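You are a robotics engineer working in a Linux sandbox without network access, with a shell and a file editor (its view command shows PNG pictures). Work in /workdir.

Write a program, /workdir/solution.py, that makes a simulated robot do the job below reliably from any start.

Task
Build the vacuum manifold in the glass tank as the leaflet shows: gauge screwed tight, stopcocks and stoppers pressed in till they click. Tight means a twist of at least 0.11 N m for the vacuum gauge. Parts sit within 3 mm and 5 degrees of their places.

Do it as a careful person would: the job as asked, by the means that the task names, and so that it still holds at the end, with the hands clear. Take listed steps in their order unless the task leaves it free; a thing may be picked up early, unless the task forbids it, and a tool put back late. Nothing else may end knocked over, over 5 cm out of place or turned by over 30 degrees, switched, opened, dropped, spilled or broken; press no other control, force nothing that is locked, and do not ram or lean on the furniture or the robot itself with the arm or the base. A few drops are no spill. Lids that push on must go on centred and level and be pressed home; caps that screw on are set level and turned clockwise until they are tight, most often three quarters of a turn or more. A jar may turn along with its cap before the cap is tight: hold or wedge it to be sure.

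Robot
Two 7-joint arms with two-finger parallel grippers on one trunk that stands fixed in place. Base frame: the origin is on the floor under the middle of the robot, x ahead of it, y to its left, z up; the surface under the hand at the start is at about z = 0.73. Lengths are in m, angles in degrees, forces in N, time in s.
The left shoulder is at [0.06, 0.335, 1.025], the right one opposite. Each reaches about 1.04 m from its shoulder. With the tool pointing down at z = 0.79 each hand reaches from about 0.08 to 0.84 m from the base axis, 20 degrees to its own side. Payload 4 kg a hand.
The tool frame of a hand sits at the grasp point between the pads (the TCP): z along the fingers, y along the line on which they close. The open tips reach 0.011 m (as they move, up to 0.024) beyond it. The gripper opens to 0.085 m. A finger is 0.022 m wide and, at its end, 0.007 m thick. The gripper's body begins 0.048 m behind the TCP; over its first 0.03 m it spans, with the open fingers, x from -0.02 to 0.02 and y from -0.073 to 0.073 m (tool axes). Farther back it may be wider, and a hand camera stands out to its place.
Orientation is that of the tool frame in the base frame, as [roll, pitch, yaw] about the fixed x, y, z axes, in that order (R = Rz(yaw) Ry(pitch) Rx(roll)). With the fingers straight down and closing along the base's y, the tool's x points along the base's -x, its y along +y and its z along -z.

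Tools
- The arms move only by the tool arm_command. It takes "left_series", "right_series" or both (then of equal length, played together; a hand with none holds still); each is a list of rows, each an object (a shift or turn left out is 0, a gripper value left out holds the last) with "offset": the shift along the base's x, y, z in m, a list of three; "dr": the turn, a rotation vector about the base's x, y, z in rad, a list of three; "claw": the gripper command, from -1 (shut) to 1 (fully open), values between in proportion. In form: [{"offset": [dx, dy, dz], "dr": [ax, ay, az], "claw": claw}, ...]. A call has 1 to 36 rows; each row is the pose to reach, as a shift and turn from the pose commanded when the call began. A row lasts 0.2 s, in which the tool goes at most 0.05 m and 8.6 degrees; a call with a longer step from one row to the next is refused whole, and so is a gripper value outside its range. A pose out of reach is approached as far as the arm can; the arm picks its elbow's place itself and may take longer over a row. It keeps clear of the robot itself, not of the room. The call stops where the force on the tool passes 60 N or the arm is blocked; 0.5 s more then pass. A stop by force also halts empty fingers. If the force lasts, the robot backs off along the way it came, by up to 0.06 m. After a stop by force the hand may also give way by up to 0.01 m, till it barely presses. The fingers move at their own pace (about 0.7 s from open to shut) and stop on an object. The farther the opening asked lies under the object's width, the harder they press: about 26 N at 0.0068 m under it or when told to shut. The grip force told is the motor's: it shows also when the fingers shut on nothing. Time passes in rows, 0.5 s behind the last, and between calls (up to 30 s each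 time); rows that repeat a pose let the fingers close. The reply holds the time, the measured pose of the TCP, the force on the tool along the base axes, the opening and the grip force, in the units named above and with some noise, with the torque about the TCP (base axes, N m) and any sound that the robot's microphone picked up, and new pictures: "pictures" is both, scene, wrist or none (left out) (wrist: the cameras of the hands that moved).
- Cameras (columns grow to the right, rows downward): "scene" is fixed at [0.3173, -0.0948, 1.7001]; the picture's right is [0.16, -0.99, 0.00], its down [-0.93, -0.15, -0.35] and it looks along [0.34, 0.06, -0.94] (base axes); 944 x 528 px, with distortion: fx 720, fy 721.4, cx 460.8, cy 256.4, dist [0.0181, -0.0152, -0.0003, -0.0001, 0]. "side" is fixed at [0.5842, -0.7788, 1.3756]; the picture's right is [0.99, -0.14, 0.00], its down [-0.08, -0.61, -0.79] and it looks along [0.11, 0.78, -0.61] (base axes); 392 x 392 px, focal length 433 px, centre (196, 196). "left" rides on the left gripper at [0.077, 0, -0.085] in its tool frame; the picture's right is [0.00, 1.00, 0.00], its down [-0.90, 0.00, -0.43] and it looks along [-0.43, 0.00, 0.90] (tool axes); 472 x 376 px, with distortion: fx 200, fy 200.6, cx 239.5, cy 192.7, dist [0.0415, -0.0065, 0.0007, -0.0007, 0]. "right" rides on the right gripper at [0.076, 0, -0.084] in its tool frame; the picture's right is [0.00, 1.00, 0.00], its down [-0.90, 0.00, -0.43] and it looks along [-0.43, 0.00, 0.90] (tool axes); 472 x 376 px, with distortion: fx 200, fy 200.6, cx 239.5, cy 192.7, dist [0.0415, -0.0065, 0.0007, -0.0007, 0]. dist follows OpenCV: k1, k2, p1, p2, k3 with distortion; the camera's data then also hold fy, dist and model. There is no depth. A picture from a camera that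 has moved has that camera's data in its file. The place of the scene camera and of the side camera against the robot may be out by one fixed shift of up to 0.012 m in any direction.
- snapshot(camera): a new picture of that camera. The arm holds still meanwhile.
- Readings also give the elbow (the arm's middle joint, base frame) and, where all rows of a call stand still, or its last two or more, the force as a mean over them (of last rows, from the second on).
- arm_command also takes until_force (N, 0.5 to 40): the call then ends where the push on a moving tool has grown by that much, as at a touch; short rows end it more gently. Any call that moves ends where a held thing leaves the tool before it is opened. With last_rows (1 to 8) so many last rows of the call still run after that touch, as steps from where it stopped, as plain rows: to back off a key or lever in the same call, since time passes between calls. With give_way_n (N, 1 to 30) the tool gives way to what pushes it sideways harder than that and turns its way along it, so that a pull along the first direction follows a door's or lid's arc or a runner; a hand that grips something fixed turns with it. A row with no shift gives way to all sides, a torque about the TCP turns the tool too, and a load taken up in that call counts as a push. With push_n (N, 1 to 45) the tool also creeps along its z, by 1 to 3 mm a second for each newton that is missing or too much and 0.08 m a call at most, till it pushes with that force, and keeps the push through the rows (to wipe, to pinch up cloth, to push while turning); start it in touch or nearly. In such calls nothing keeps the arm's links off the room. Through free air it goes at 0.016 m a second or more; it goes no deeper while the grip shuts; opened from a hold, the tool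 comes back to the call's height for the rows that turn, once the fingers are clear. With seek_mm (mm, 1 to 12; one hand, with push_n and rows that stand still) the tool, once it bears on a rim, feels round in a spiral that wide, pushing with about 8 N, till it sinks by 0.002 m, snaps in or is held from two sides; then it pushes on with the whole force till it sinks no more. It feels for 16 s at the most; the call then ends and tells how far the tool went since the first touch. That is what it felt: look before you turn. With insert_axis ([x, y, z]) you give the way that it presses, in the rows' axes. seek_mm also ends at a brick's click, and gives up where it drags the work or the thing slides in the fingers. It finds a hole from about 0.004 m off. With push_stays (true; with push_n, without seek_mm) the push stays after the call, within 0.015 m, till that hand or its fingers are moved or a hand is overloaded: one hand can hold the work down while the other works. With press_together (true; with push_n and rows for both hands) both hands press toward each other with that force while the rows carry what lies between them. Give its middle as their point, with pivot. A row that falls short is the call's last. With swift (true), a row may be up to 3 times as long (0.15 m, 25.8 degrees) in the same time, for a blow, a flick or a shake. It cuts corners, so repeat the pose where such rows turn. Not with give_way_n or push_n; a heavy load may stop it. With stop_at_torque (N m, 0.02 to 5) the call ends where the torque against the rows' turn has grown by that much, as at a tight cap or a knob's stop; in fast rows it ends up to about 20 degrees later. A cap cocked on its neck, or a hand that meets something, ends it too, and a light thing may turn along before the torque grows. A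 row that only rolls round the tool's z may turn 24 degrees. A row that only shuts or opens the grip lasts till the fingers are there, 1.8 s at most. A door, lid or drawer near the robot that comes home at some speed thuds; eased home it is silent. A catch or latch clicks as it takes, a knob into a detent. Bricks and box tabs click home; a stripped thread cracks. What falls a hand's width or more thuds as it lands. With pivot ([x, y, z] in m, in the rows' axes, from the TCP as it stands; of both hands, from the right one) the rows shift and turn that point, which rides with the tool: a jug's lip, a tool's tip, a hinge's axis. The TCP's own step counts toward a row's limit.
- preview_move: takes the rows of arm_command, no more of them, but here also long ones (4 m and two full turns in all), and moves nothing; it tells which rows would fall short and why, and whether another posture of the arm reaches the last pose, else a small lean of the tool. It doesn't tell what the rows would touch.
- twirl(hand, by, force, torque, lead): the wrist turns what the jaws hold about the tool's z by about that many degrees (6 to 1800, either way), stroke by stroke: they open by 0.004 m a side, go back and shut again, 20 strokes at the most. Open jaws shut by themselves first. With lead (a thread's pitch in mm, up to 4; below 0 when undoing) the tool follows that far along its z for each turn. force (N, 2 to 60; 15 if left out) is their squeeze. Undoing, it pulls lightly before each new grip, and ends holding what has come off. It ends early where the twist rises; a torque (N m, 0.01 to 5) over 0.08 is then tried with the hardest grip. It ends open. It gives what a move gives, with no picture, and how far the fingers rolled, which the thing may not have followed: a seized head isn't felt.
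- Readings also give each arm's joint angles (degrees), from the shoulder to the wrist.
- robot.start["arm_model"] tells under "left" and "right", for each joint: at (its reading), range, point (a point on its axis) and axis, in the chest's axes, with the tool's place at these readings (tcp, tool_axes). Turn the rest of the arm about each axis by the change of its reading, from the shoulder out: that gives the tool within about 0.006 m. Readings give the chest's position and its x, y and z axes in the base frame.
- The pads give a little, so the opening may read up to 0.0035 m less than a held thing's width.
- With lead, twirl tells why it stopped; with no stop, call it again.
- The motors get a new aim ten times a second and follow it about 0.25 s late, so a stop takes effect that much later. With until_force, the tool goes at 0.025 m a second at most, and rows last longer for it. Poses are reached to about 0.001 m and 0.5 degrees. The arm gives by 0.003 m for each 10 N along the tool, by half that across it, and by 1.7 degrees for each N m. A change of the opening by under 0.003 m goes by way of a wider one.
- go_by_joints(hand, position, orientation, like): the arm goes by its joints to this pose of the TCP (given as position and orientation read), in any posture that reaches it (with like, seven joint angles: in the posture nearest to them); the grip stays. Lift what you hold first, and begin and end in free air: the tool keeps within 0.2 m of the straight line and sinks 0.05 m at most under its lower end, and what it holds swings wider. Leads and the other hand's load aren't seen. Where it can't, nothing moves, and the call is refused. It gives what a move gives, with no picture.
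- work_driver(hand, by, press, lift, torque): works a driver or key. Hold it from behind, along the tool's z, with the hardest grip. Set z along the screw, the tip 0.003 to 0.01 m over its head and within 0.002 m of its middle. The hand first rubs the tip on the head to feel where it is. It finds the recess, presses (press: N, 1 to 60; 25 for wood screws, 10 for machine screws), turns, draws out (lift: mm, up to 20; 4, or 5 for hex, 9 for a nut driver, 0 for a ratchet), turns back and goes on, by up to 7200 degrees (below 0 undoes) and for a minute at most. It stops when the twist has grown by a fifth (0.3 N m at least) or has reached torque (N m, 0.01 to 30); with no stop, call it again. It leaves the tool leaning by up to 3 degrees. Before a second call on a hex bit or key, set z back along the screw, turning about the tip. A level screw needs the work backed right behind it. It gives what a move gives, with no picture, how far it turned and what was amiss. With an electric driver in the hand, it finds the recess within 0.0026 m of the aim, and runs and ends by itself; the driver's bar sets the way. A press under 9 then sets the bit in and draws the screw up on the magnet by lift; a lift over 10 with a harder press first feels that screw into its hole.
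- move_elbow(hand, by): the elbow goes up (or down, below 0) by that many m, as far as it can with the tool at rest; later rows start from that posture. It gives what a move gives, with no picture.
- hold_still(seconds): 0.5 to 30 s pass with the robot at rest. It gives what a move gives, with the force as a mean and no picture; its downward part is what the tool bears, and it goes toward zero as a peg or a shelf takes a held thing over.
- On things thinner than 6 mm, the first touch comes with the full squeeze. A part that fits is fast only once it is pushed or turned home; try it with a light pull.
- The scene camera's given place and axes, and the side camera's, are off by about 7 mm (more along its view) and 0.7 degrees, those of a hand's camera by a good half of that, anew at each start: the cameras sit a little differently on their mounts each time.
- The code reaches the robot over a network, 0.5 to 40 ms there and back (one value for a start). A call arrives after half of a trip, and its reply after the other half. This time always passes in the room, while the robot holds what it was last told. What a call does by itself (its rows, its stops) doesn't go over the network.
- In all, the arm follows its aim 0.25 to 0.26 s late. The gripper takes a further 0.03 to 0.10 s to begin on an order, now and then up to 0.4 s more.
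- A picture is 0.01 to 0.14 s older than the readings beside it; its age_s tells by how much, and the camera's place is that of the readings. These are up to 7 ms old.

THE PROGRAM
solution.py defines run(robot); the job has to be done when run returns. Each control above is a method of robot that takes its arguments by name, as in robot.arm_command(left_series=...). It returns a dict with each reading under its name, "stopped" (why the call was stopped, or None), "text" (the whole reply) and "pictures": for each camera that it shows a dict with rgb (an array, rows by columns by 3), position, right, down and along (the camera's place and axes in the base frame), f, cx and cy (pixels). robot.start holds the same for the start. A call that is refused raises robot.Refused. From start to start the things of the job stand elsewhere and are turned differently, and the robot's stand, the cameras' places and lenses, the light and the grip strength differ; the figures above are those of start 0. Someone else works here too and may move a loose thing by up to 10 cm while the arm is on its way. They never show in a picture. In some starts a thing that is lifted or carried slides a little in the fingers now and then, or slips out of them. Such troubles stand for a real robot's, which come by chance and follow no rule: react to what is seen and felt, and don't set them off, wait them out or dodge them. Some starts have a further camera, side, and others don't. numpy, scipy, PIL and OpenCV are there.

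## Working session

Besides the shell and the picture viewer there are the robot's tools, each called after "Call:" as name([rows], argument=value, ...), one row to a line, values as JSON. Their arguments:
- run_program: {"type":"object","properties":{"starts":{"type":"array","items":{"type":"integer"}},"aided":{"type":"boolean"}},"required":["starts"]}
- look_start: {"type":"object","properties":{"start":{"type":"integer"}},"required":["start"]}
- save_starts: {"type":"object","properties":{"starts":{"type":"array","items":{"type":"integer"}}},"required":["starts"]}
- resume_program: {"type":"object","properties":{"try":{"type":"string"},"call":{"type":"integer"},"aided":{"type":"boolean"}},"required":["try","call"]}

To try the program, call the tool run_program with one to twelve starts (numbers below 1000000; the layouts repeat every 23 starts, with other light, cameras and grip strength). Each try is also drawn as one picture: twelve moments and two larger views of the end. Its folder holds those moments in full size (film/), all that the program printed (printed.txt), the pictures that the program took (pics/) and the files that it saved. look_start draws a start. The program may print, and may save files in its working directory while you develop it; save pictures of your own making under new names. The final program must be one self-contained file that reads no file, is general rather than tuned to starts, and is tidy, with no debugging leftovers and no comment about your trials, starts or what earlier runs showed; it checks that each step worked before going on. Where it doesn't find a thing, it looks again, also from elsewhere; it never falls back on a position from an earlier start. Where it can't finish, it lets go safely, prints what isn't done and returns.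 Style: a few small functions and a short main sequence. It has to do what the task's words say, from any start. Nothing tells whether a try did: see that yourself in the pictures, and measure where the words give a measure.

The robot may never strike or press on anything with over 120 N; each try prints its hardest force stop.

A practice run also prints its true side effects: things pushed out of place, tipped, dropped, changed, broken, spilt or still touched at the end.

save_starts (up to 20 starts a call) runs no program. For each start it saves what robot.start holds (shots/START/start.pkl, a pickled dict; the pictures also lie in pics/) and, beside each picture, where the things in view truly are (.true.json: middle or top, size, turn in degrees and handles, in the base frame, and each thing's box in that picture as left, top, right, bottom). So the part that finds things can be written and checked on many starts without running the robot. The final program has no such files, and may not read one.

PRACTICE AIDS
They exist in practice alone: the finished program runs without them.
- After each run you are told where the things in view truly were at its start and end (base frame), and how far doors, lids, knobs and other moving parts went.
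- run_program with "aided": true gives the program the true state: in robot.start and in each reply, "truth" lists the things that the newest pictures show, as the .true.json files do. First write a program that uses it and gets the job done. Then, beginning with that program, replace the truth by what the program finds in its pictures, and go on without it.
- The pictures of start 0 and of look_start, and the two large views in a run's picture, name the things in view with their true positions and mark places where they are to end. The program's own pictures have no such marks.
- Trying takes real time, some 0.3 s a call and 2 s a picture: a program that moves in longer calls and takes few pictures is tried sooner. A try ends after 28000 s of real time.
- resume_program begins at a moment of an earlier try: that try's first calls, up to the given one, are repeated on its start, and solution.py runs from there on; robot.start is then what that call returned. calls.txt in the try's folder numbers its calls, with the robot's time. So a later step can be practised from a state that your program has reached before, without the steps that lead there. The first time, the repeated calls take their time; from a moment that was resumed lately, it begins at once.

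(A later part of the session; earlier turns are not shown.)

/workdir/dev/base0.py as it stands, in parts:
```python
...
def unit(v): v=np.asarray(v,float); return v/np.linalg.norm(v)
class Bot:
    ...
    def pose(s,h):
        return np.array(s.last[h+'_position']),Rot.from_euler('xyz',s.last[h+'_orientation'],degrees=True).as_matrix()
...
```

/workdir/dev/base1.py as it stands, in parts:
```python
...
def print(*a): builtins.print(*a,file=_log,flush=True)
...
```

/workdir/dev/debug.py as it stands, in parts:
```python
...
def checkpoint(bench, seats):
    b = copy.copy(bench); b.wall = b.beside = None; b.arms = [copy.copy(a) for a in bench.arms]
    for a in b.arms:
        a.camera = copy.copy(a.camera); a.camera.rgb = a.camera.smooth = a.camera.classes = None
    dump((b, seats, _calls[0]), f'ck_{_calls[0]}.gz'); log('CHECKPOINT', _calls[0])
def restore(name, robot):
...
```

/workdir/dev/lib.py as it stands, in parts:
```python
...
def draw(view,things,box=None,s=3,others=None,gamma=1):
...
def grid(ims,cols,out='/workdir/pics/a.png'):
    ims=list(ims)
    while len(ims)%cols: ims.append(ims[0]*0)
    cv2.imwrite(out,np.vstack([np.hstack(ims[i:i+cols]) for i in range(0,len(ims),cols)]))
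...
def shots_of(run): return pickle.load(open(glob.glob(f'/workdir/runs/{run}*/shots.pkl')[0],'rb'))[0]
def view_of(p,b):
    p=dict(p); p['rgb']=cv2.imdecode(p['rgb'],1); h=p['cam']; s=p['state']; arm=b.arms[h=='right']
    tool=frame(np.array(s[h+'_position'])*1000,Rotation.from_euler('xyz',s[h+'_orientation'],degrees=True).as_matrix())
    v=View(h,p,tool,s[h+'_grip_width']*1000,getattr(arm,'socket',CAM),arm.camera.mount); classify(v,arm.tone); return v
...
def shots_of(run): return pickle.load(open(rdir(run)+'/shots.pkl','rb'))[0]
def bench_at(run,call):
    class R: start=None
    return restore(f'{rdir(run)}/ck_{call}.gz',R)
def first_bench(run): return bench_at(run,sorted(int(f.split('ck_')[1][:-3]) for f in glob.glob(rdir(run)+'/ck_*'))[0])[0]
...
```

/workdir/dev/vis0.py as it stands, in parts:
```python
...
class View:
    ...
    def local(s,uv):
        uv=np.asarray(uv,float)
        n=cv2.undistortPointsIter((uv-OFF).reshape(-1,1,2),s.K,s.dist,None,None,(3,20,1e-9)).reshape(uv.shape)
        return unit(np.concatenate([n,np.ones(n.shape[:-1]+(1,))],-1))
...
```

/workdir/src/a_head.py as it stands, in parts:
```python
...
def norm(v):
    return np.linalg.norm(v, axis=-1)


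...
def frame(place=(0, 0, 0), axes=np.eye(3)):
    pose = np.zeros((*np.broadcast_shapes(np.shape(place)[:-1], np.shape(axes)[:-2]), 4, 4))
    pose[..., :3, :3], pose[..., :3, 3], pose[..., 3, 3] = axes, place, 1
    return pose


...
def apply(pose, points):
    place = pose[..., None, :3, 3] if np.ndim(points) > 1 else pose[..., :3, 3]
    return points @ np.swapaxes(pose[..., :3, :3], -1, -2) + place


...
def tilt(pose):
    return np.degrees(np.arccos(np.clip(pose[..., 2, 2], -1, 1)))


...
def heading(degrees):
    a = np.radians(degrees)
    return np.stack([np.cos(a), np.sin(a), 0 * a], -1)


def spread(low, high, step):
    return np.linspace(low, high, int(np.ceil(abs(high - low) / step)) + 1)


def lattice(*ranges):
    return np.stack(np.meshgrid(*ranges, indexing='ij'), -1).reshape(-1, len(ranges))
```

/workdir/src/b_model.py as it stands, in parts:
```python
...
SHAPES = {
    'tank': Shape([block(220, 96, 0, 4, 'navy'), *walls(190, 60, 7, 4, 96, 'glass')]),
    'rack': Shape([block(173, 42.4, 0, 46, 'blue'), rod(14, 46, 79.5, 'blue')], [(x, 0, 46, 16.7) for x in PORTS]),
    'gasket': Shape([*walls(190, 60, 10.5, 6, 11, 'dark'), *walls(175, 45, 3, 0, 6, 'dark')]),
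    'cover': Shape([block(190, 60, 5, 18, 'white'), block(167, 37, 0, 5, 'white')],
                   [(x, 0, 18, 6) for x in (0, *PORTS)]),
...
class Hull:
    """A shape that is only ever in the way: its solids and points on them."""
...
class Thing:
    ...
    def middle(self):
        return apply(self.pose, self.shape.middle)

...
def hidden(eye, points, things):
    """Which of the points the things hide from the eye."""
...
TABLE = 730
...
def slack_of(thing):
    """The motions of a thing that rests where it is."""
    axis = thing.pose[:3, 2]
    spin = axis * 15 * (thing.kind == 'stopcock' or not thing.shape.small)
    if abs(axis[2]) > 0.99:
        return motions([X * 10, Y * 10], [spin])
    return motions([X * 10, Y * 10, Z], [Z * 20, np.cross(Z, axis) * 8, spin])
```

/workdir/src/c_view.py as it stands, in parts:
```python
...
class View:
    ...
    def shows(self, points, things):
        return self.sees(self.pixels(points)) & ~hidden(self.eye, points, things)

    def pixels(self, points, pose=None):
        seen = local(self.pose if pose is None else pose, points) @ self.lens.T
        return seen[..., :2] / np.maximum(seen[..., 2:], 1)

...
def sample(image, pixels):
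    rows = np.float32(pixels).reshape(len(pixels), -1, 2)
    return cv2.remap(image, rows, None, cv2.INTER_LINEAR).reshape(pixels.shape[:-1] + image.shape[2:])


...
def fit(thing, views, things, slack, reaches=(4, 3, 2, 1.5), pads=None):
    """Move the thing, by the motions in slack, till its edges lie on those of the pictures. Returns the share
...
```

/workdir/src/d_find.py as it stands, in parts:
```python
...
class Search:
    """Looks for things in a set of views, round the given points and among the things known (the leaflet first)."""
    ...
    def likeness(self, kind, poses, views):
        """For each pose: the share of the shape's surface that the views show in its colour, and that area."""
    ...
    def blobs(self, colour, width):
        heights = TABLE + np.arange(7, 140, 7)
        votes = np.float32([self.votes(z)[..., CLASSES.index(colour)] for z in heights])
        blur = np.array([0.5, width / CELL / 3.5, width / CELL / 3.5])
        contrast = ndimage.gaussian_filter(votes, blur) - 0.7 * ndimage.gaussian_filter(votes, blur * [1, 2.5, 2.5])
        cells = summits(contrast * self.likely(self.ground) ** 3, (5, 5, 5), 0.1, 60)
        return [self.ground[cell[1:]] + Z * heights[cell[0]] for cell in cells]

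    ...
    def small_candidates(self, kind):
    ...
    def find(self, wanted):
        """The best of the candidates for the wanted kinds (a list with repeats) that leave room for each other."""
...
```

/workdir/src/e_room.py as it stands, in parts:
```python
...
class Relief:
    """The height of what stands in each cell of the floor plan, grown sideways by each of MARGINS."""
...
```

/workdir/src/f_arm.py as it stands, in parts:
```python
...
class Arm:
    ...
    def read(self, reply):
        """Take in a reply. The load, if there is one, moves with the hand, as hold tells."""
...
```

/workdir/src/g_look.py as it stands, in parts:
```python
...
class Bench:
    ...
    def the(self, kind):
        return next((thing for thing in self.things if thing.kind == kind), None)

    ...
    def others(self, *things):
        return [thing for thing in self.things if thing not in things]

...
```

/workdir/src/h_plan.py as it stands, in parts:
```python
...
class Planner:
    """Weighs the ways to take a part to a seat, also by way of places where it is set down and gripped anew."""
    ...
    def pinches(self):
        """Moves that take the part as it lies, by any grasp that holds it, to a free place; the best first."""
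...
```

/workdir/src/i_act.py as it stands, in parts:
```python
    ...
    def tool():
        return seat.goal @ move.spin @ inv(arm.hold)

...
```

```bash
cd /workdir/dev; tail -75 ../runs/039_start5/log.txt | cut -c1-220
```

```text
[399 680]    r arm 6 push_n=4 give_way_n=1 p [702.2 100.4 870.3] w 14.6 F [-1.0, -1.4, 4.9] Mz -0.01
[400 682]    r arm 6 push_n=7 give_way_n=1 p [702.2 100.4 870.3] w 14.6 F [-0.5, -0.8, 7.2] Mz 0.02
[401 683]    r arm 6 push_n=12 give_way_n=1 p [702.1 100.3 870.2] w 14.6 F [-1.8, 0.1, 13.2] Mz 0.03
[401 683]    left -4.0 off [-0.4 -0.3] 0
[402 685]    r arm 7 p [701.7  98.9 882.1] w 14.6 F [0.0, 1.3, -0.7] Mz -0.01
[402 685] TROUBLE the stopcock did not go in
[403 686]    r arm 3 p [695.9  97.1 926.3] w 14.6 F [-0.4, -0.2, 0.0] Mz -0.01
[404 686]   snap 71 right
[404 686]    hold stopcock 0.3 slid 0.41 8.1  change [-0.1 -0.2 -0. ] [-0.3 -0.  -1.2] was T? is T?
[404 686]    seen * cover 0.9 was 0.85 [-1.2 -0.5  0. ] 0.6 T[-0.  0.  0.] tilt 0 dyaw -0.1
[405 689]    r arm 4 until_force=7 p [700.6 100.5 888.1] w 14.6 F [-0.5, -0.6, -0.3] Mz 0.02
[405 689]    aim stopcock [703.9 101.  835. ] 0
[406 690]    r arm 2 until_force=7 p [700.6 100.  886.8] w 14.6 F [-0.5, 0.4, 0.1] Mz -0.01
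[407 692]    r arm 9 until_force=2.5 p [700.9  99.  880.2] w 14.6 F [0.2, -0.6, -0.6] Mz 0.02 q [ 32  65 -16  30  21  71 153] el 1.2
[407 692]    dab 0 [ 1.2  0.2 -3. ] [-0.2  0.3 -0.1]
[408 695]    r arm 8 until_force=2.5 p [700.9  99.6 871.5] w 14.6 F [0.4, 0.0, -0.5] Mz 0.0
[409 696]    r arm 6 push_n=4 give_way_n=1 p [700.7  99.5 870.1] w 14.6 F [1.4, -0.2, 5.2] Mz 0.01
[410 698]    r arm 6 push_n=7 give_way_n=1 p [700.7  99.5 870.1] w 14.6 F [-0.4, -0.3, 7.3] Mz 0.02
[411 700]    r arm 6 push_n=12 give_way_n=1 p [700.6  99.5 870.1] w 14.6 F [-0.8, 0.2, 12.3] Mz 0.0
[411 700]    left -4.1 off [ 0.1 -0.6] 0
[412 702]    r arm 7 p [699.1  98.3 880.8] w 14.6 F [0.3, -0.4, 0.3] Mz -0.01
[412 702] TROUBLE the stopcock did not go in
[413 702]   preview left hand would fall short: row 19, 20, 21, 22, 23, 24, 25, 26, 27, 28, 29, 30, 31, 32, 33, 34, 35, 36 (row 19: joint 6 at its end (1 is at the shoulder); short by 0.308 m and 5.0 degrees; no clear po
[414 702]   preview left hand would fall short: row 24, 25, 26, 27, 28, 29, 30, 31, 32, 33, 34, 35, 36 (row 24: the arm would meet the other arm; short by 0.019 m and 0.0 degrees; another posture of the arm reaches the l
[414 702] Traceback (most recent call last):
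  File "solution.py", line 1839, in carry
    place(bench, move)
    ~~~~~^^^^^^^^^^^^^
  File "solution.py", line 1690, in place
    raise Trouble(f'the {thing.kind} did not go in')
<run_path>.Trouble: the stopcock did not go in

During handling of the above exception, another exception occurred:

Traceback (most recent call last):
  File "solution.py", line 2062, in run
    else: _run(spy)
          ~~~~^^^^^
  File "solution.py", line 1978, in run
    assemble(bench, seats)
    ~~~~~~~~^^^^^^^^^^^^^^
  File "solution.py", line 1963, in assemble
    persist(bench, fill, seat, seats)
    ~~~~~~~^^^^^^^^^^^^^^^^^^^^^^^^^^
  File "solution.py", line 1927, in persist
    return step(bench, *arguments)
  File "solution.py", line 2049, in fill
    _fill(bench, seat, seats)
    ~~~~~^^^^^^^^^^^^^^^^^^^^
  File "solution.py", line 1910, in fill
    advance(bench, seat, seats)
    ~~~~~~~^^^^^^^^^^^^^^^^^^^^
  File "solution.py", line 1899, in advance
    return carry(bench, thing, move)
  File "solution.py", line 1845, in carry
    bench.look_for(trouble.doubted or [bench.the('tank') if seat.final else seat.footing] * (attempt == 1))
    ~~~~~~~~~~~~~~^^^^^^^^^^^^^^^^^^^^^^^^^^^^^^^^^^^^^^^^^^^^^^^^^^^^^^^^^^^^^^^^^^^^^^^^^^^^^^^^^^^^^^^^^
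  File "solution.py", line 1252, in look_for
    self.search(around, self.company(thing), 1.7, 220)
    ~~~~~~~~~~~^^^^^^^^^^^^^^^^^^^^^^^^^^^^^^^^^^^^^^^
  File "solution.py", line 1229, in search
    self.find(views, points, small, doubted)
    ~~~~~~~~~^^^^^^^^^^^^^^^^^^^^^^^^^^^^^^^
  File "solution.py", line 1202, in find
    for new in Search(views, points, known).find(wanted) if wanted else ():
               ~~~~~~~~~~~~~~~~~~~~~~~~~~~~~~~~~^^^^^^^^
  File "solution.py", line 751, in find
    for thing in (self.small_candidates if SHAPES[kind].small else self.large_candidates)(kind)]
                 ~~~~~~~~~~~~~~~~~~~~~~~~~~~~~~~~~~~~~~~~~~~~~~~~~~~~~~~~~~~~~~~~~~~~~~~~^^^^^^
  File "solution.py", line 692, in large_candidates
    votes = np.float32(self.votes(TABLE + top)[..., CLASSES.index(solid.colour)])
                       ~~~~~~~~~~~~~~~~~~~~~~~^^^^^^^^^^^^^^^^^^^^^^^^^^^^^^^^^^
IndexError: index 3 is out of bounds for axis 0 with size 1

[414 702] END
```

```bash
cd /workdir/dev; awk -F'[][ ]' '$2>=376 && $2<=401' ../runs/039_start5/log.txt | cut -c1-200; grep -n "TROUBLE\|MOVE" ../runs/039_start5/log.txt | cut -c1-170
```

```text
[376 642]    l arm 5 p [700.9  28.4 922.8] w 53.3 F [-0.6, 0.0, 0.0] Mz 0.0
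[376 642] CHECKPOINT 376
[377 648]    l arm 17 p [ 390.9  569.3 1003.4] w 53.3 F [-0.1, -0.4, 0.4] Mz 0.0 q [-18  16  23  96  -7  68 -12] el 1.43
[378 648]   preview right hand would fall short: row 18, 19, 22, 23 (row 18: joint 6 at its end (1 is at the shoulder); short by 0.019 m and 1.0 degrees; another posture of the arm reaches the last po
[379 648] MOVE stopcock [ 641.2 -287.2  746.5] 0 right 5.2 lean 16 open 36.5 36.5 to seat
[380 652]    r arm 15 p [ 641.3 -282.   840.5] w 36.0 F [0.6, 0.5, -0.5] Mz -0.03 q [17 52 11 64  5 69 64] el 1.28
[381 652]   snap 68 right
[381 652]    seen * stopcock 0.9 was 0.77 [-0.1 -0.2  0. ] 1.1 T?
[382 655]    r arm 3 until_force=7 p [ 641.4 -284.7  802.9] w 36.0 F [0.3, -0.2, -0.3] Mz -0.01
[383 655]   snap 69 right
[383 655]    seen * stopcock 0.94 was 0.77 [-0.   0.1  0. ] 0.6 T?
[384 656]    r arm 3 p [ 643.  -284.3  792.1] w 36.0 F [0.3, 0.1, 0.4] Mz -0.02
[385 658]    r arm 2 p [ 642.3 -282.9  790.7] w 36.0 F [-0.1, 0.5, -0.5] Mz -0.03
[386 660]    r arm 7 until_force=4 p [ 642.8 -283.4  770.5] w 36.0 F [0.3, 0.0, -0.9] Mz 0.01
[387 661]    r arm 2 p [ 641.4 -283.7  769.2] w 36.0 F [-0.1, 0.7, 0.2] Mz -0.02
[388 662]    r arm 1 p [ 641.3 -283.7  769.2] w 14.6 F [-0.1, -1.0, -0.8] Mz 0.0
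[389 663]    r arm 3 p [ 640.9 -283.8  788.7] w 14.6 F [1.4, -0.1, -0.9] Mz 0.0
[390 667]    r arm 18 p [697.   95.  929.6] w 14.6 F [-0.2, -0.9, -0.1] Mz 0.03 q [ 32  62 -16  27  21  76 154] el 1.22
[391 667]   snap 70 right
[391 667]    hold stopcock 0.29 slid 0.4 2.8  change [-0.  -0.2 -0. ] [-0.4 -0.  -1.4] was T? is T?
[391 667]    seen * cover 0.92 was 0.85 [0.6 0.6 0. ] -0.7 T[-0.2 -0.4  0. ] tilt 0 dyaw -0.5
[392 670]    r arm 5 until_force=7 p [701.9 101.2 887.7] w 14.6 F [-0.4, 0.6, 0.8] Mz 0.0
[392 670]    aim stopcock [705.9 101.4 835. ] 0
[393 671]    r arm 2 until_force=7 p [702.7 101.4 886.3] w 14.6 F [-0.7, -0.4, -0.2] Mz 0.01
[394 672]    r arm 2 p [703.1 100.5 885.6] w 14.6 F [0.0, 0.6, -0.2] Mz -0.02
[395 673]    r arm 2 p [703.1 100.6 886.8] w 14.6 F [-0.3, 0.1, -0.1] Mz 0.05
[396 674]    r arm 2 p [701.9 101.  887.1] w 14.6 F [0.8, 0.1, -0.6] Mz 0.03
[397 676]    r arm 9 until_force=2.5 p [702.5 100.5 877.9] w 14.6 F [-1.1, 0.3, 0.1] Mz -0.02 q [ 32  65 -15  30  21  71 152] el 1.2
[397 676]    dab 0 [ 0.   0.1 -5.3] [ 0.  -0.1 -0.2]
[398 678]    r arm 6 until_force=2.5 p [701.9 100.6 872.5] w 14.6 F [0.2, -0.2, -0.2] Mz -0.01
[399 680]    r arm 6 push_n=4 give_way_n=1 p [702.2 100.4 870.3] w 14.6 F [-1.0, -1.4, 4.9] Mz -0.01
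[400 682]    r arm 6 push_n=7 give_way_n=1 p [702.2 100.4 870.3] w 14.6 F [-0.5, -0.8, 7.2] Mz 0.02
[401 683]    r arm 6 push_n=12 give_way_n=1 p [702.1 100.3 870.2] w 14.6 F [-1.8, 0.1, 13.2] Mz 0.03
[401 683]    left -4.0 off [-0.4 -0.3] 0
85:[73 138] MOVE stopper [796.5  46.8 739.3] 0 left 16.2 lean 25 open 39.8 39.8 to (None, array([ 502.8, -114.2,  730. ]), 0)
113:[95 173] MOVE yellow [796.3 360.7 738.3] 90 leftPINCH60 6.2 lean 91 open 71 82 to (None, array([609.5, 159.3, 739.8]), 90)
149:[127 226] MOVE rack [562.7 247.7 769.8] 0 left 2.5 lean 8 open 36 36 to seat
177:[147 268] MOVE tube [722.9 283.9 771. ] 0 left 6.9 lean 0 open 38 21 to seat
208:[169 302] MOVE tube [722.6 248.1 771. ] 0 left 12.3 lean 35 open 38 21 to seat
244:[195 346] MOVE tube [722.2 211.9 771. ] 0 left 4.5 lean 8 open 38 38 to seat
275:[216 374] MOVE tube [721.7 175.9 771. ] 0 left 4.8 lean 8 open 38 38 to seat
305:[237 400] MOVE gasket [553.7  25.4 735.5] 0 left 8.5 lean 0 open 82 82 to seat
334:[257 433] MOVE cover [ 584.2 -182.5  739. ] 0 left 4.8 lean 8 open 82 82 to seat
366:[280 471] MOVE gauge [605.1 -16.5 750. ] 0 left 2.0 lean 8 open 59.7 59.7 to seat
483:[379 648] MOVE stopcock [ 641.2 -287.2  746.5] 0 right 5.2 lean 16 open 36.5 36.5 to seat
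514:[402 685] TROUBLE the stopcock did not go in
530:[412 702] TROUBLE the stopcock did not go in
```

```bash
cd /workdir/dev; cat > t72.py <<'EOF'
exec(open('/workdir/dev/lib.py').read())
run='039_start5'; S=shots_of(run); b,seats=bench_at(run,376); ims=[]
for i in (69,70,71):
    v=view_of(S[i],b); th=[Thing(k,v.tool@h) for k,h in S[i]['held']]
    ims.append(draw(v,[],(170,150,310,290),3)); ims.append(draw(v,th,(170,150,310,290),3))
    print([ (t['name'],t['centre'],t['tilt'],t['yaw']) for t in S[i]['state']['truth'] if 'cock' in t['name']])
grid(ims[::2]+ims[1::2],3)
EOF
python3 t72.py
```

```text
[('stopcock', [0.69, -0.177, 0.753], 0, -179.0), ('stopcock', [0.867, -0.245, 0.746], 0, 57.0)]
[('stopcock', [0.69, -0.177, 0.753], 0, -179.0), ('stopcock', [0.867, -0.245, 0.746], 0, 57.0)]
[('stopcock', [0.69, -0.177, 0.753], 0, -179.0), ('stopcock', [0.867, -0.245, 0.746], 0, 57.0)]
```

View /workdir/pics/a.png

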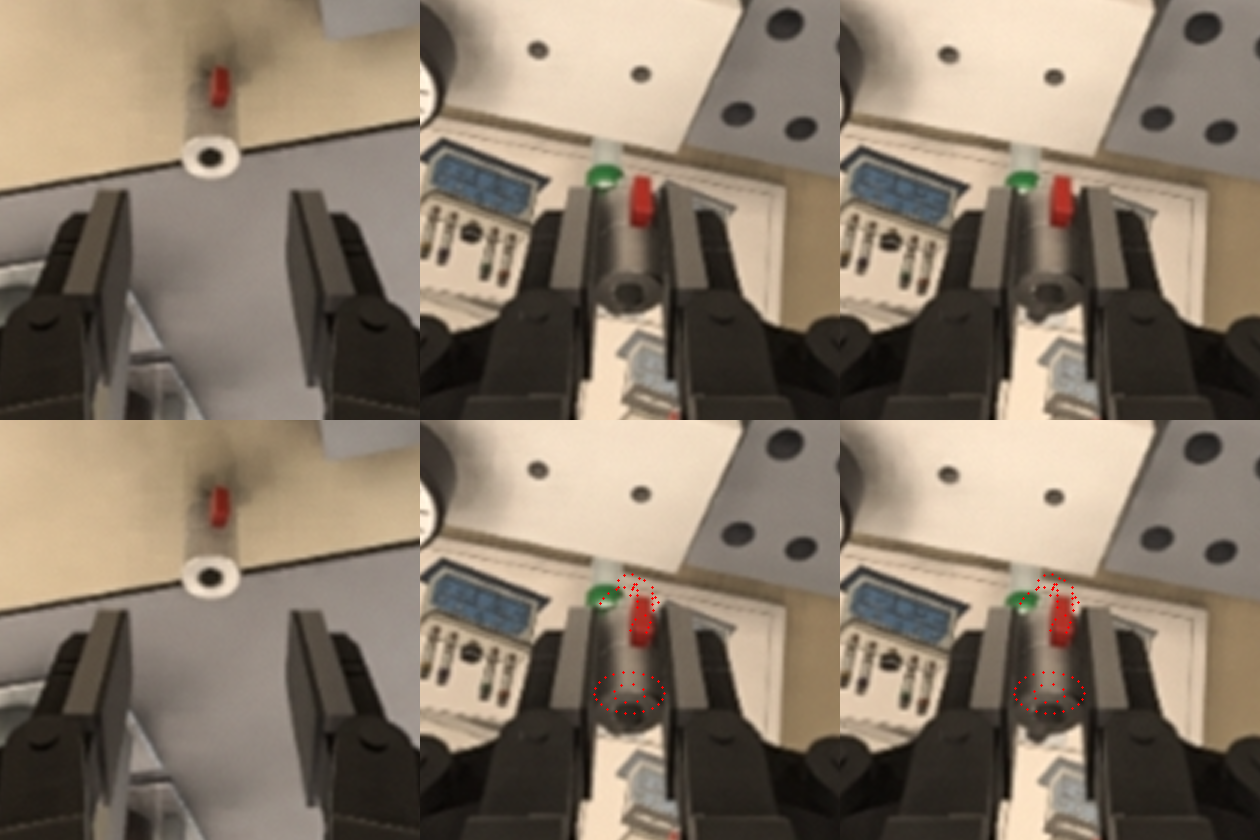

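```bash
cd /workdir/dev; ls ../runs/039_start19 | head -40; awk -F'[][ ]' '$2>=98 && $2<=110' ../runs/039_start19/log.txt | cut -c1-200; cat > t73.py <<'EOF'
exec(open('/workdir/dev/lib.py').read())
run='039_start19'; S=shots_of(run); b=first_bench(run); ims=[]
sel=[i for i,p in enumerate(S) if 99<=p['call']<=125]
print(sel,[S[i]['call'] for i in sel])
for i in sel[:6]:
    v=view_of(S[i],b); c=v.pixels(np.array([725,125,740.])); r=70*200/local(v.pose,np.array([725,125,740.]))[2]
    ims.append(cv2.resize(draw(v,[],(c[0]-r,c[1]-r,c[0]+r,c[1]+r),420/2/r),(420,420)))
grid(ims,3)
EOF
python3 t73.py
```

```text
calls.txt
ck_1015.gz
ck_1048.gz
ck_1157.gz
ck_1269.gz
ck_1377.gz
ck_1487.gz
ck_1597.gz
ck_605.gz
ck_627.gz
ck_649.gz
ck_676.gz
ck_698.gz
ck_719.gz
ck_783.gz
ck_805.gz
ck_968.gz
ck_993.gz
film
film.png
log.txt
pics
printed.txt
shots.pkl
solution.py
[98 194]    r arm 16 p [ 391.  -571.  1007.1] w 36.5 F [0.5, 0.4, 0.5] Mz 0.01 q [-14  16  28  95  -8  70 -10] el 1.43
[99 194] MOVE purple [740.6 132.8 738.6] 88 leftPINCH34 13.0 lean 86 open 45 56 to (None, array([465.3,  92.7, 737.6]), 88)
[100 198]    l arm 16 p [737.9 144.2 853.8] w 45.3 F [-0.4, 0.8, 0.0] Mz 0.0 q [  5  61 -37  49  43  69  97] el 1.23
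[101 198]   snap 30 left
[101 198]    seen * purple 0.71 was 0.62 [-0.1 -0.4  0.5] 0.2 T[ 0.4 -0.5  0.3] tilt 89
[102 202]    l arm 5 until_force=7 p [740.5 143.4 791.1] w 45.3 F [0.7, -0.2, -1.2] Mz 0.0
[103 202]   snap 31 left
[103 202]    seen * purple 0.78 was 0.62 [-0.3  0.2  0.6] 0.3 T[ 0.5 -0.7 -0. ] tilt 89
[104 203]    l arm 3 p [738.6 144.3 779.4] w 45.3 F [0.6, 0.1, 0.5] Mz -0.02
[105 204]    l arm 5 until_force=4 p [738.4 144.1 767.2] w 45.3 F [0.1, -0.3, -1.3] Mz -0.03
[106 205]    l arm 2 p [739.3 144.1 765.2] w 45.3 F [0.1, -0.4, 0.5] Mz 0.0
[107 207]    l arm 1 p [740.7 144.  771. ] w 0.1 F [0.5, 0.6, 6.5] Mz -0.02
[108 208]    l arm 1 p [740.5 144.  771.2] w 44.6 F [0.3, -0.2, 0.5] Mz -0.01
[109 210]    l arm 4 p [738.4 143.  794.8] w 44.6 F [0.2, 0.5, -0.3] Mz 0.0
[109 210] TROUBLE the fingers did not shut on the purple as they should
[30, 31, 32, 33, 34, 35, 36] [101, 103, 112, 115, 118, 121, 125]
```

View /workdir/pics/a.png

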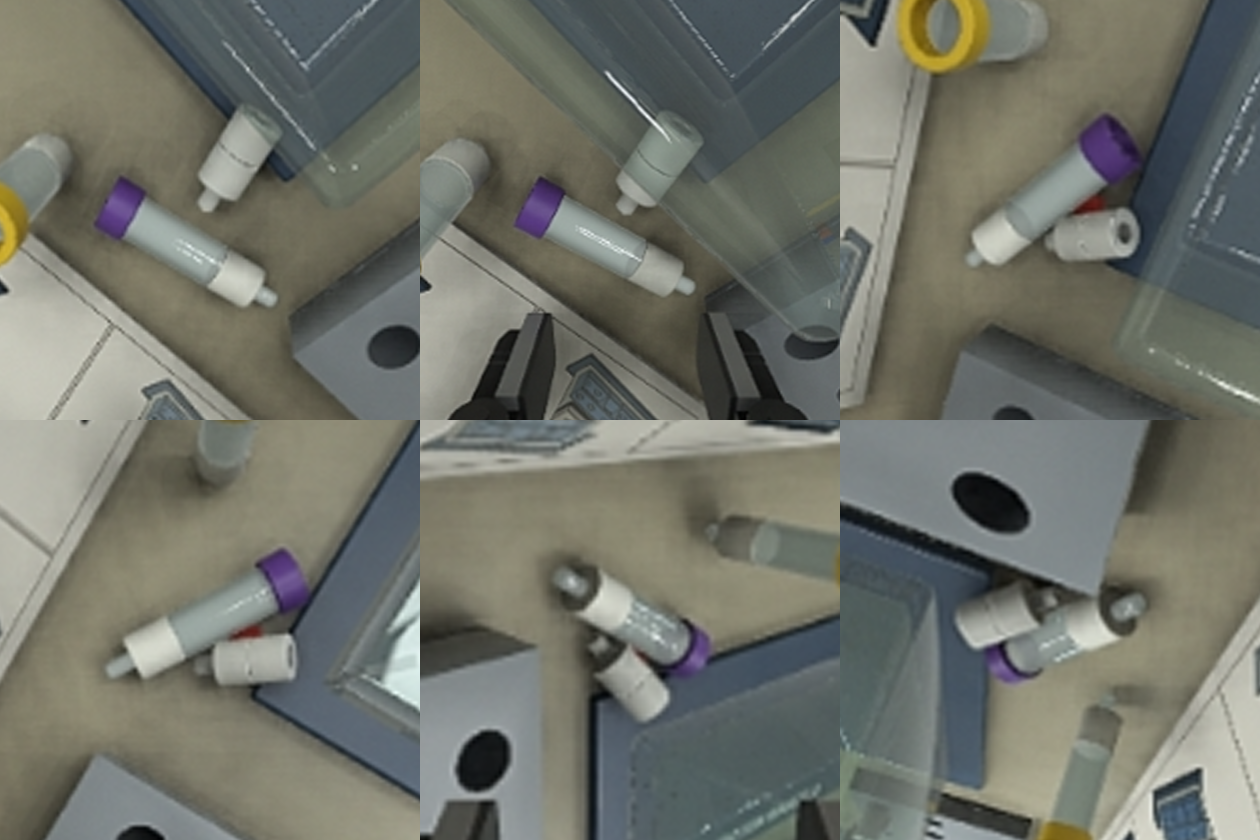

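```bash
cd /workdir/dev; cat > t74.py <<'EOF'
exec(open('/workdir/dev/lib.py').read())
run='039_start19'; S=shots_of(run); b,seats=bench_at(run,605)
print([(t.kind,t.middle.round().tolist(),round(tilt(t.pose))) for t in b.things])
late=[t for t in b.things if t.kind in('purple','stopcock') and norm(t.middle-[720,125,740])<40 or t.kind=='stopcock' and t.middle[0]<400]
b.things=b.others(*late)
V=[view_of(p,b) for p in S if 55<=p['call']<=103]
pts=lattice(spread(700,760,10),spread(100,160,10),[740])
new=Search(V,pts,b.things).find(['purple','stopcock'])
print([(t.kind,t.middle,tilt(t.pose),t.score) for t in new])
b.things+=new
checkpoint(b,seats); os.rename(f'ck_{_calls[0]}.gz','/workdir/runs/039_start19/ck_74.gz')
R=Relief(b.things,b.wall); h=R.layers[0].reshape(R.SIZE)
im=cv2.applyColorMap(np.uint8(np.clip((h-TABLE)*2,0,255)),cv2.COLORMAP_TURBO)[300:420,400:520][::-1,::-1]
grid([cv2.resize(im,None,fx=5,fy=5,interpolation=cv2.INTER_NEAREST)],1)
for t in new:
    P=Planner(b,t); print(t.kind,P.pickups.min(),[(m.arm.hand,round(m.cost,1),int(m.width),int(m.opening),round(180-tilt(t.pose@m.grasp)),round((t.pose@m.grasp)[2,1],2)) for m in itertools.islice(P.pinches(),6)])
EOF
python3 t74.py
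```

```text
[('leaflet', [868.0, 29.0, 882.0], 60), ('rack', [508.0, 235.0, 770.0], 0), ('tank', [655.0, 27.0, 778.0], 0), ('gasket', [546.0, 34.0, 736.0], 0), ('cover', [515.0, -194.0, 739.0], 0), ('parts stand', [679.0, -198.0, 738.0], 0), ('tube stand', [680.0, 252.0, 744.0], 0), ('stopper', [583.0, -162.0, 739.0], 0), ('stopper', [606.0, -282.0, 739.0], 0), ('stopper', [454.0, -264.0, 739.0], 0), ('yellow', [751.0, 76.0, 765.0], 0), ('stopcock', [447.0, 35.0, 746.0], 0), ('stopcock', [579.0, -119.0, 746.0], 0), ('stopper', [465.0, -42.0, 739.0], 0), ('tube', [652.0, 198.0, 771.0], 0), ('tube', [652.0, 234.0, 771.0], 0), ('orange', [829.0, 281.0, 765.0], 0), ('tube', [652.0, 270.0, 771.0], 0), ('gauge', [557.0, -10.0, 750.0], 0), ('stopcock', [640.0, -144.0, 753.0], 0), ('green', [777.0, 330.0, 765.0], 0), ('tube', [652.0, 306.0, 771.0], 0), ('purple', [730.0, 126.0, 738.0], 88)]
[('purple', array([740.58, 132.73, 738.87]), np.float64(88.38554335367962), np.float64(0.5899643886816597))]Traceback (most recent call last):
  File "/workdir/dev/t74.py", line 11, in <module>
    checkpoint(b,seats); os.rename(f'ck_{_calls[0]}.gz','/workdir/runs/039_start19/ck_74.gz')
    ~~~~~~~~~~^^^^^^^^^
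  File "<string>", line 19, in checkpoint
  File "<string>", line 9, in dump
  File "<string>", line 4, in persistent_id
NameError: name 'Spy' is not defined
```

View /workdir/pics/a.png

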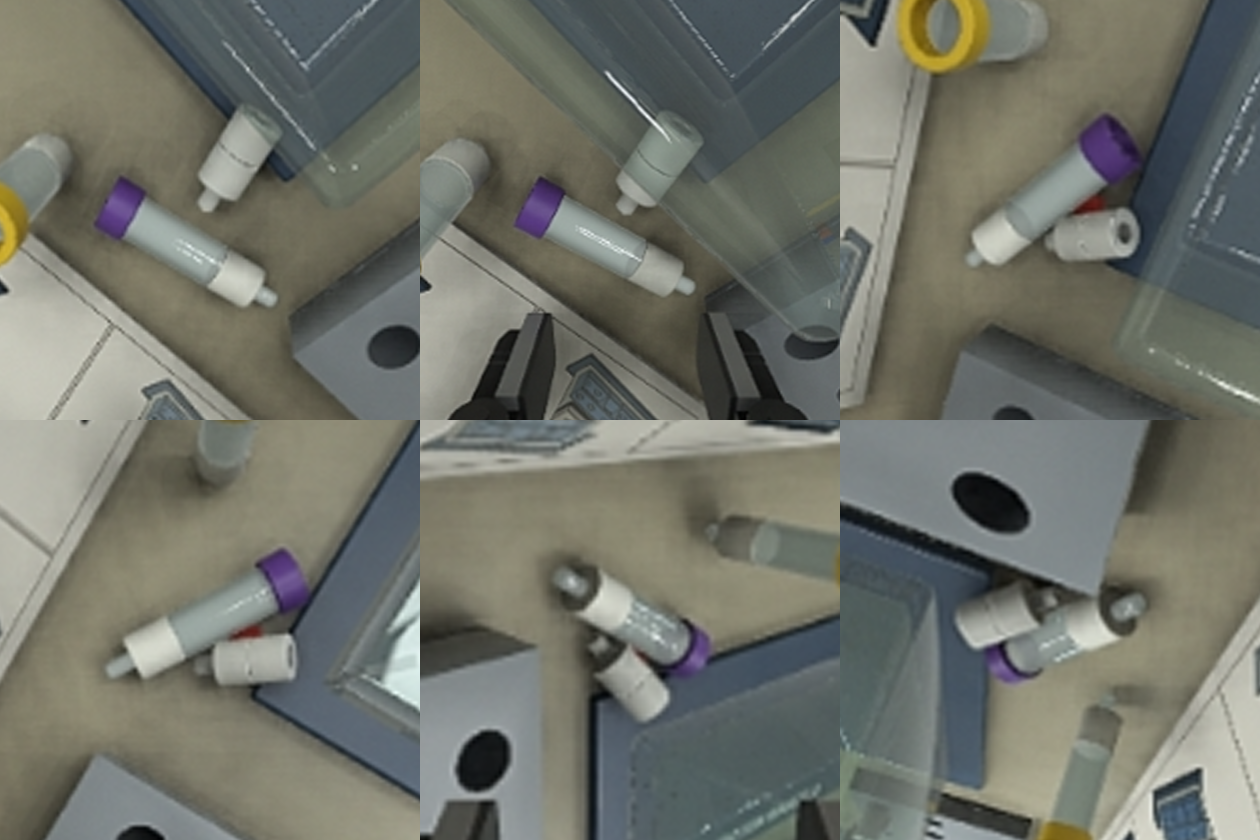

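```bash
cd /workdir/dev; cat >> lib.py <<'EOF'
class Spy: pass
EOF
sed -i "s/if 55<=p\['call'\]<=103\]/if 55<=p['call']<=73]/" t74.py; python3 t74.py | tail -n +2
```

```text
[('purple', array([740.59, 132.96, 738.61]), np.float64(88.04985894831388), np.float64(0.6187374757465562))]Traceback (most recent call last):
  File "/workdir/dev/t74.py", line 11, in <module>
    checkpoint(b,seats); os.rename(f'ck_{_calls[0]}.gz','/workdir/runs/039_start19/ck_74.gz')
    ~~~~~~~~~~^^^^^^^^^
  File "<string>", line 19, in checkpoint
  File "<string>", line 9, in dump
AttributeError: Can't get local object 'bench_at.<locals>.R'
```

View /workdir/pics/a.png

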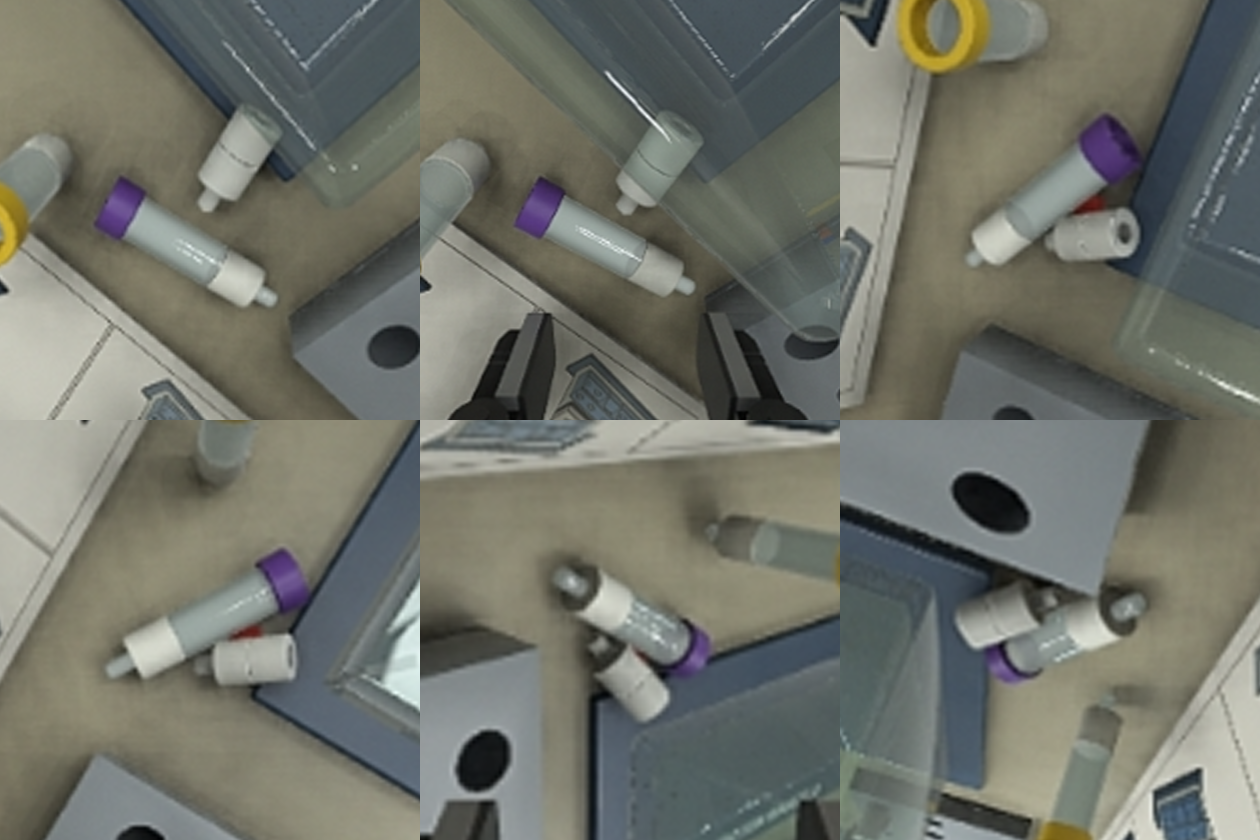

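```bash
cd /workdir/dev; sed -i "s/    class R: start=None/    R=Spy(); R.start=None/" lib.py; sed -i "s/if 55<=p\['call'\]<=73\]/if 61<=p['call']<=73]/" t74.py; python3 t74.py | tail -n +2; cat > t75.py <<'EOF'
exec(open('/workdir/dev/lib.py').read())
run='039_start19'; S=shots_of(run); b,seats=bench_at(run,74)
t=b.things[-1] if b.things[-1].kind=='stopcock' else b.things[-2]; known=b.others(t)
print(t.middle,t.score)
for p in S:
    if p['call']<=103:
        v=view_of(p,b); 
        if not v.shows(t.middle[None],known)[0]: continue
        s=Search([v],t.middle[None],known); like,area=s.likeness('stopcock',[t.pose],[v])
        pts=apply(t.pose,t.shape.patches); n=t.shape.patch_normals@t.pose[:3,:3].T
        ok=(n[:,2]>0.3)&(np.sum(n*unit(v.eye-pts),1)>0.3)&(t.shape.patch_colours=='white')
        c=sample(v.classes,v.pixels(pts[ok])).mean(0)/255
        glass=hidden(v.eye,t.middle[None],[Thing('g',b.the('tank').pose,Hull(SHAPES['tank'].solids[1:],[20]*4))])[0]
        print(p['call'],round(norm(v.eye-t.middle)),'glass' if glass else '',like.round(2),area.round(),'white %.2f grey %.2f pale %.2f'%(c[1],c[2],c[-1]),'edges',round(fit(Thing('stopcock',t.pose),[v],known,slack_of(t),(1.5,)),2))
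EOF
python3 t75.py
```

```text
[('purple', array([740.59, 132.96, 738.61]), np.float64(88.04985894831388), np.float64(0.6187374757465562))]
purple 1002.1387302145899 [('left', np.float64(6.6), 16, 38, 26, np.float64(0.04)), ('left', np.float64(6.8), 16, 38, 26, np.float64(-0.04)), ('left', np.float64(10.6), 34, 39, 12, np.float64(-0.09)), ('left', np.float64(10.6), 34, 39, 12, np.float64(0.09)), ('left', np.float64(11.8), 16, 38, 36, np.float64(0.05)), ('left', np.float64(11.8), 16, 38, 36, np.float64(-0.05))]
[652.32 306.   771.  ] 0.6195259466730878Traceback (most recent call last):
  File "/workdir/dev/t75.py", line 12, in <module>
    c=sample(v.classes,v.pixels(pts[ok])).mean(0)/255
      ~~~~~~^^^^^^^^^^^^^^^^^^^^^^^^^^^^^
  File "/workdir/src/c_view.py", line 72, in sample
    rows = np.float32(pixels).reshape(len(pixels), -1, 2)
ValueError: cannot reshape array of size 0 into shape (0,newaxis,2)
```

```bash
cd /workdir/dev; cat > t75.py <<'EOF'
exec(open('/workdir/dev/lib.py').read())
run='039_start19'; S=shots_of(run); b,seats=bench_at(run,74)
b.things=[t for t in b.things if not (t.kind=='stopcock' and norm(t.middle-[710,118,740])<20)]
R=np.column_stack([heading(-76),Z,heading(194)]); t=Thing('stopcock',frame([709.4,118.1,743.6]-R@SHAPES['stopcock'].middle,R)); known=b.others(t)
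V=[view_of(p,b) for p in S if 61<=p['call']<=73]
print(fit(t,V,known,slack_of(t)),t.middle,tilt(t.pose))
b.things.append(t); checkpoint(b,seats); os.rename(f'ck_{_calls[0]}.gz','/workdir/runs/039_start19/ck_74.gz')
for p in S:
    if p['call']<=103:
        v=view_of(p,b); 
        if not v.shows(t.middle[None],known)[0]: continue
        s=Search([v],t.middle[None],known); like,area=s.likeness('stopcock',[t.pose],[v])
        pts=apply(t.pose,t.shape.patches); n=t.shape.patch_normals@t.pose[:3,:3].T
        ok=(n[:,2]>0.3)&(np.sum(n*unit(v.eye-pts),1)>0.3)&(t.shape.patch_colours=='white')
        c=sample(v.classes,v.pixels(pts[ok])).mean(0)/255
        glass=hidden(v.eye,t.middle[None],[Thing('g',b.the('tank').pose,Hull(SHAPES['tank'].solids[1:],[20]*4))])[0]
        print(p['call'],round(norm(v.eye-t.middle)),'glass' if glass else '',like.round(2),area.round(),'white %.2f grey %.2f pale %.2f'%(c[1],c[2],c[-1]),'edges',round(fit(Thing('stopcock',t.pose),[v],known,slack_of(t),(1.5,)),2))
pts=lattice(spread(700,760,10),spread(100,160,10),[740]); s=Search(V,pts,b.others(t,b.the('purple')))
print([x.round().tolist() for x in s.blobs('white',13)[:8]],'true mark',apply(t.pose,Z*25))
print([(c.middle.round().tolist(),round(tilt(c.pose)),round(c.score,2)) for c in s.small_candidates('stopcock')])
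EOF
python3 t75.py
```

```text
0.8447818742912323 [709.42 118.04 743.71] 88.50645899068822
5 356 glass [0.66] [34.] white 0.69 grey 1.00 pale 1.00 edges 0.8
7 334 glass [0.3] [47.] white 0.30 grey 0.96 pale 0.97 edges 0.85
9 333  [0.45] [51.] white 0.39 grey 0.88 pale 0.89 edges 0.78
11 309  [0.05] [52.] white 0.04 grey 0.83 pale 0.83 edges 0.82
13 339  [0.57] [52.] white 0.54 grey 0.79 pale 0.89 edges 0.79
19 377 glass [0.31] [34.] white 0.32 grey 1.00 pale 1.00 edges 0.73
21 368 glass [0.14] [44.] white 0.14 grey 0.99 pale 0.99 edges 0.8
23 367  [0.44] [44.] white 0.42 grey 0.92 pale 0.92 edges 0.77
25 404 glass [0.03] [53.] white 0.05 grey 0.96 pale 0.96 edges 0.78
27 433 glass [0.] [50.] white 0.00 grey 0.00 pale 0.00 edges 0.15
31 483  [0.3] [73.] white 0.48 grey 0.52 pale 0.75 edges 0.8
34 454  [0.59] [63.] white 0.75 grey 0.36 pale 0.90 edges 0.74
41 618  [0.45] [62.] white 0.60 grey 0.85 pale 0.90 edges 0.82
45 390  [0.75] [58.] white 0.87 grey 0.35 pale 0.97 edges 0.72
49 667 glass [0.] [49.] white 0.00 grey 0.99 pale 0.99 edges 0.4
63 167 glass [0.86] [36.] white 0.87 grey 0.77 pale 1.00 edges 0.57
67 207  [0.72] [51.] white 0.69 grey 0.81 pale 0.92 edges 0.94
70 228  [0.82] [59.] white 0.75 grey 0.49 pale 0.94 edges 0.96
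73 222  [0.57] [56.] white 0.54 grey 0.90 pale 0.91 edges 0.94
76 242 glass [0.23] [49.] white 0.32 grey 0.96 pale 0.96 edges 0.72
78 211 glass [0.12] [49.] white 0.19 grey 1.00 pale 1.00 edges 0.55
101 183  [0.62] [56.] white 0.66 grey 0.82 pale 0.94 edges 0.8
103 123 glass [0.46] [51.] white 0.44 grey 0.95 pale 0.96 edges 0.64
[[709.0, 118.0, 744.0], [736.0, 151.0, 737.0], [745.0, 115.0, 737.0], [745.0, 76.0, 758.0], [655.0, 178.0, 772.0], [700.0, 94.0, 807.0], [658.0, 202.0, 807.0], [667.0, 94.0, 744.0]] true mark [701.16 116.08 743.93]
[([705.0, 116.0, 746.0], 0, np.float64(0.17)), ([701.0, 116.0, 744.0], 91, np.float64(0.65)), ([701.0, 116.0, 744.0], 91, np.float64(0.66)), ([708.0, 118.0, 742.0], 92, np.float64(0.3)), ([703.0, 113.0, 743.0], 89, np.float64(0.31)), ([739.0, 138.0, 742.0], 87, np.float64(0.33)), ([737.0, 137.0, 742.0], 89, np.float64(0.34)), ([739.0, 141.0, 738.0], 89, np.float64(0.55)), ([738.0, 136.0, 738.0], 89, np.float64(0.38)), ([742.0, 125.0, 742.0], 95, np.float64(0.47)), ([742.0, 125.0, 743.0], 89, np.float64(0.39)), ([742.0, 127.0, 738.0], 100, np.float64(0.44)), ([741.0, 126.0, 743.0], 92, np.float64(0.4)), ([649.0, 182.0, 773.0], 0, np.float64(0.11)), ([645.0, 183.0, 770.0], 87, np.float64(0.16)), ([639.0, 184.0, 770.0], 92, np.float64(0.18)), ([643.0, 181.0, 769.0], 90, np.float64(0.11)), ([645.0, 186.0, 770.0], 86, np.float64(0.2)), ([661.0, 90.0, 750.0], 0, np.float64(0.07)), ([669.0, 84.0, 746.0], 83, np.float64(0.18)), ([669.0, 84.0, 747.0], 97, np.float64(0.24)), ([667.0, 93.0, 747.0], 91, np.float64(0.19)), ([668.0, 96.0, 747.0], 88, np.float64(0.15)), ([669.0, 93.0, 746.0], 84, np.float64(0.18)), ([670.0, 94.0, 747.0], 93, np.float64(0.22)), ([668.0, 93.0, 747.0], 88, np.float64(0.16)), ([670.0, 94.0, 747.0], 87, np.float64(0.23)),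 ([649.0, 182.0, 773.0], 0, np.float64(0.11)), ([652.0, 208.0, 773.0], 0, np.float64(0.07)), ([645.0, 193.0, 770.0], 91, np.float64(0.2)), ([646.0, 191.0, 770.0], 89, np.float64(0.24)), ([647.0, 192.0, 770.0], 90, np.float64(0.15)), ([645.0, 193.0, 764.0], 92, np.float64(0.23)), ([656.0, 49.0, 750.0], 0, np.float64(0.1)), ([789.0, 139.0, 746.0], 0, np.float64(0.08)), ([799.0, 138.0, 742.0], 96, np.float64(0.16)), ([791.0, 120.0, 746.0], 0, np.float64(0.1)), ([795.0, 54.0, 737.0], 87, np.float64(0.22)), ([796.0, 50.0, 738.0], 89, np.float64(0.21)), ([784.0, 207.0, 746.0], 0, np.float64(0.13))]
```

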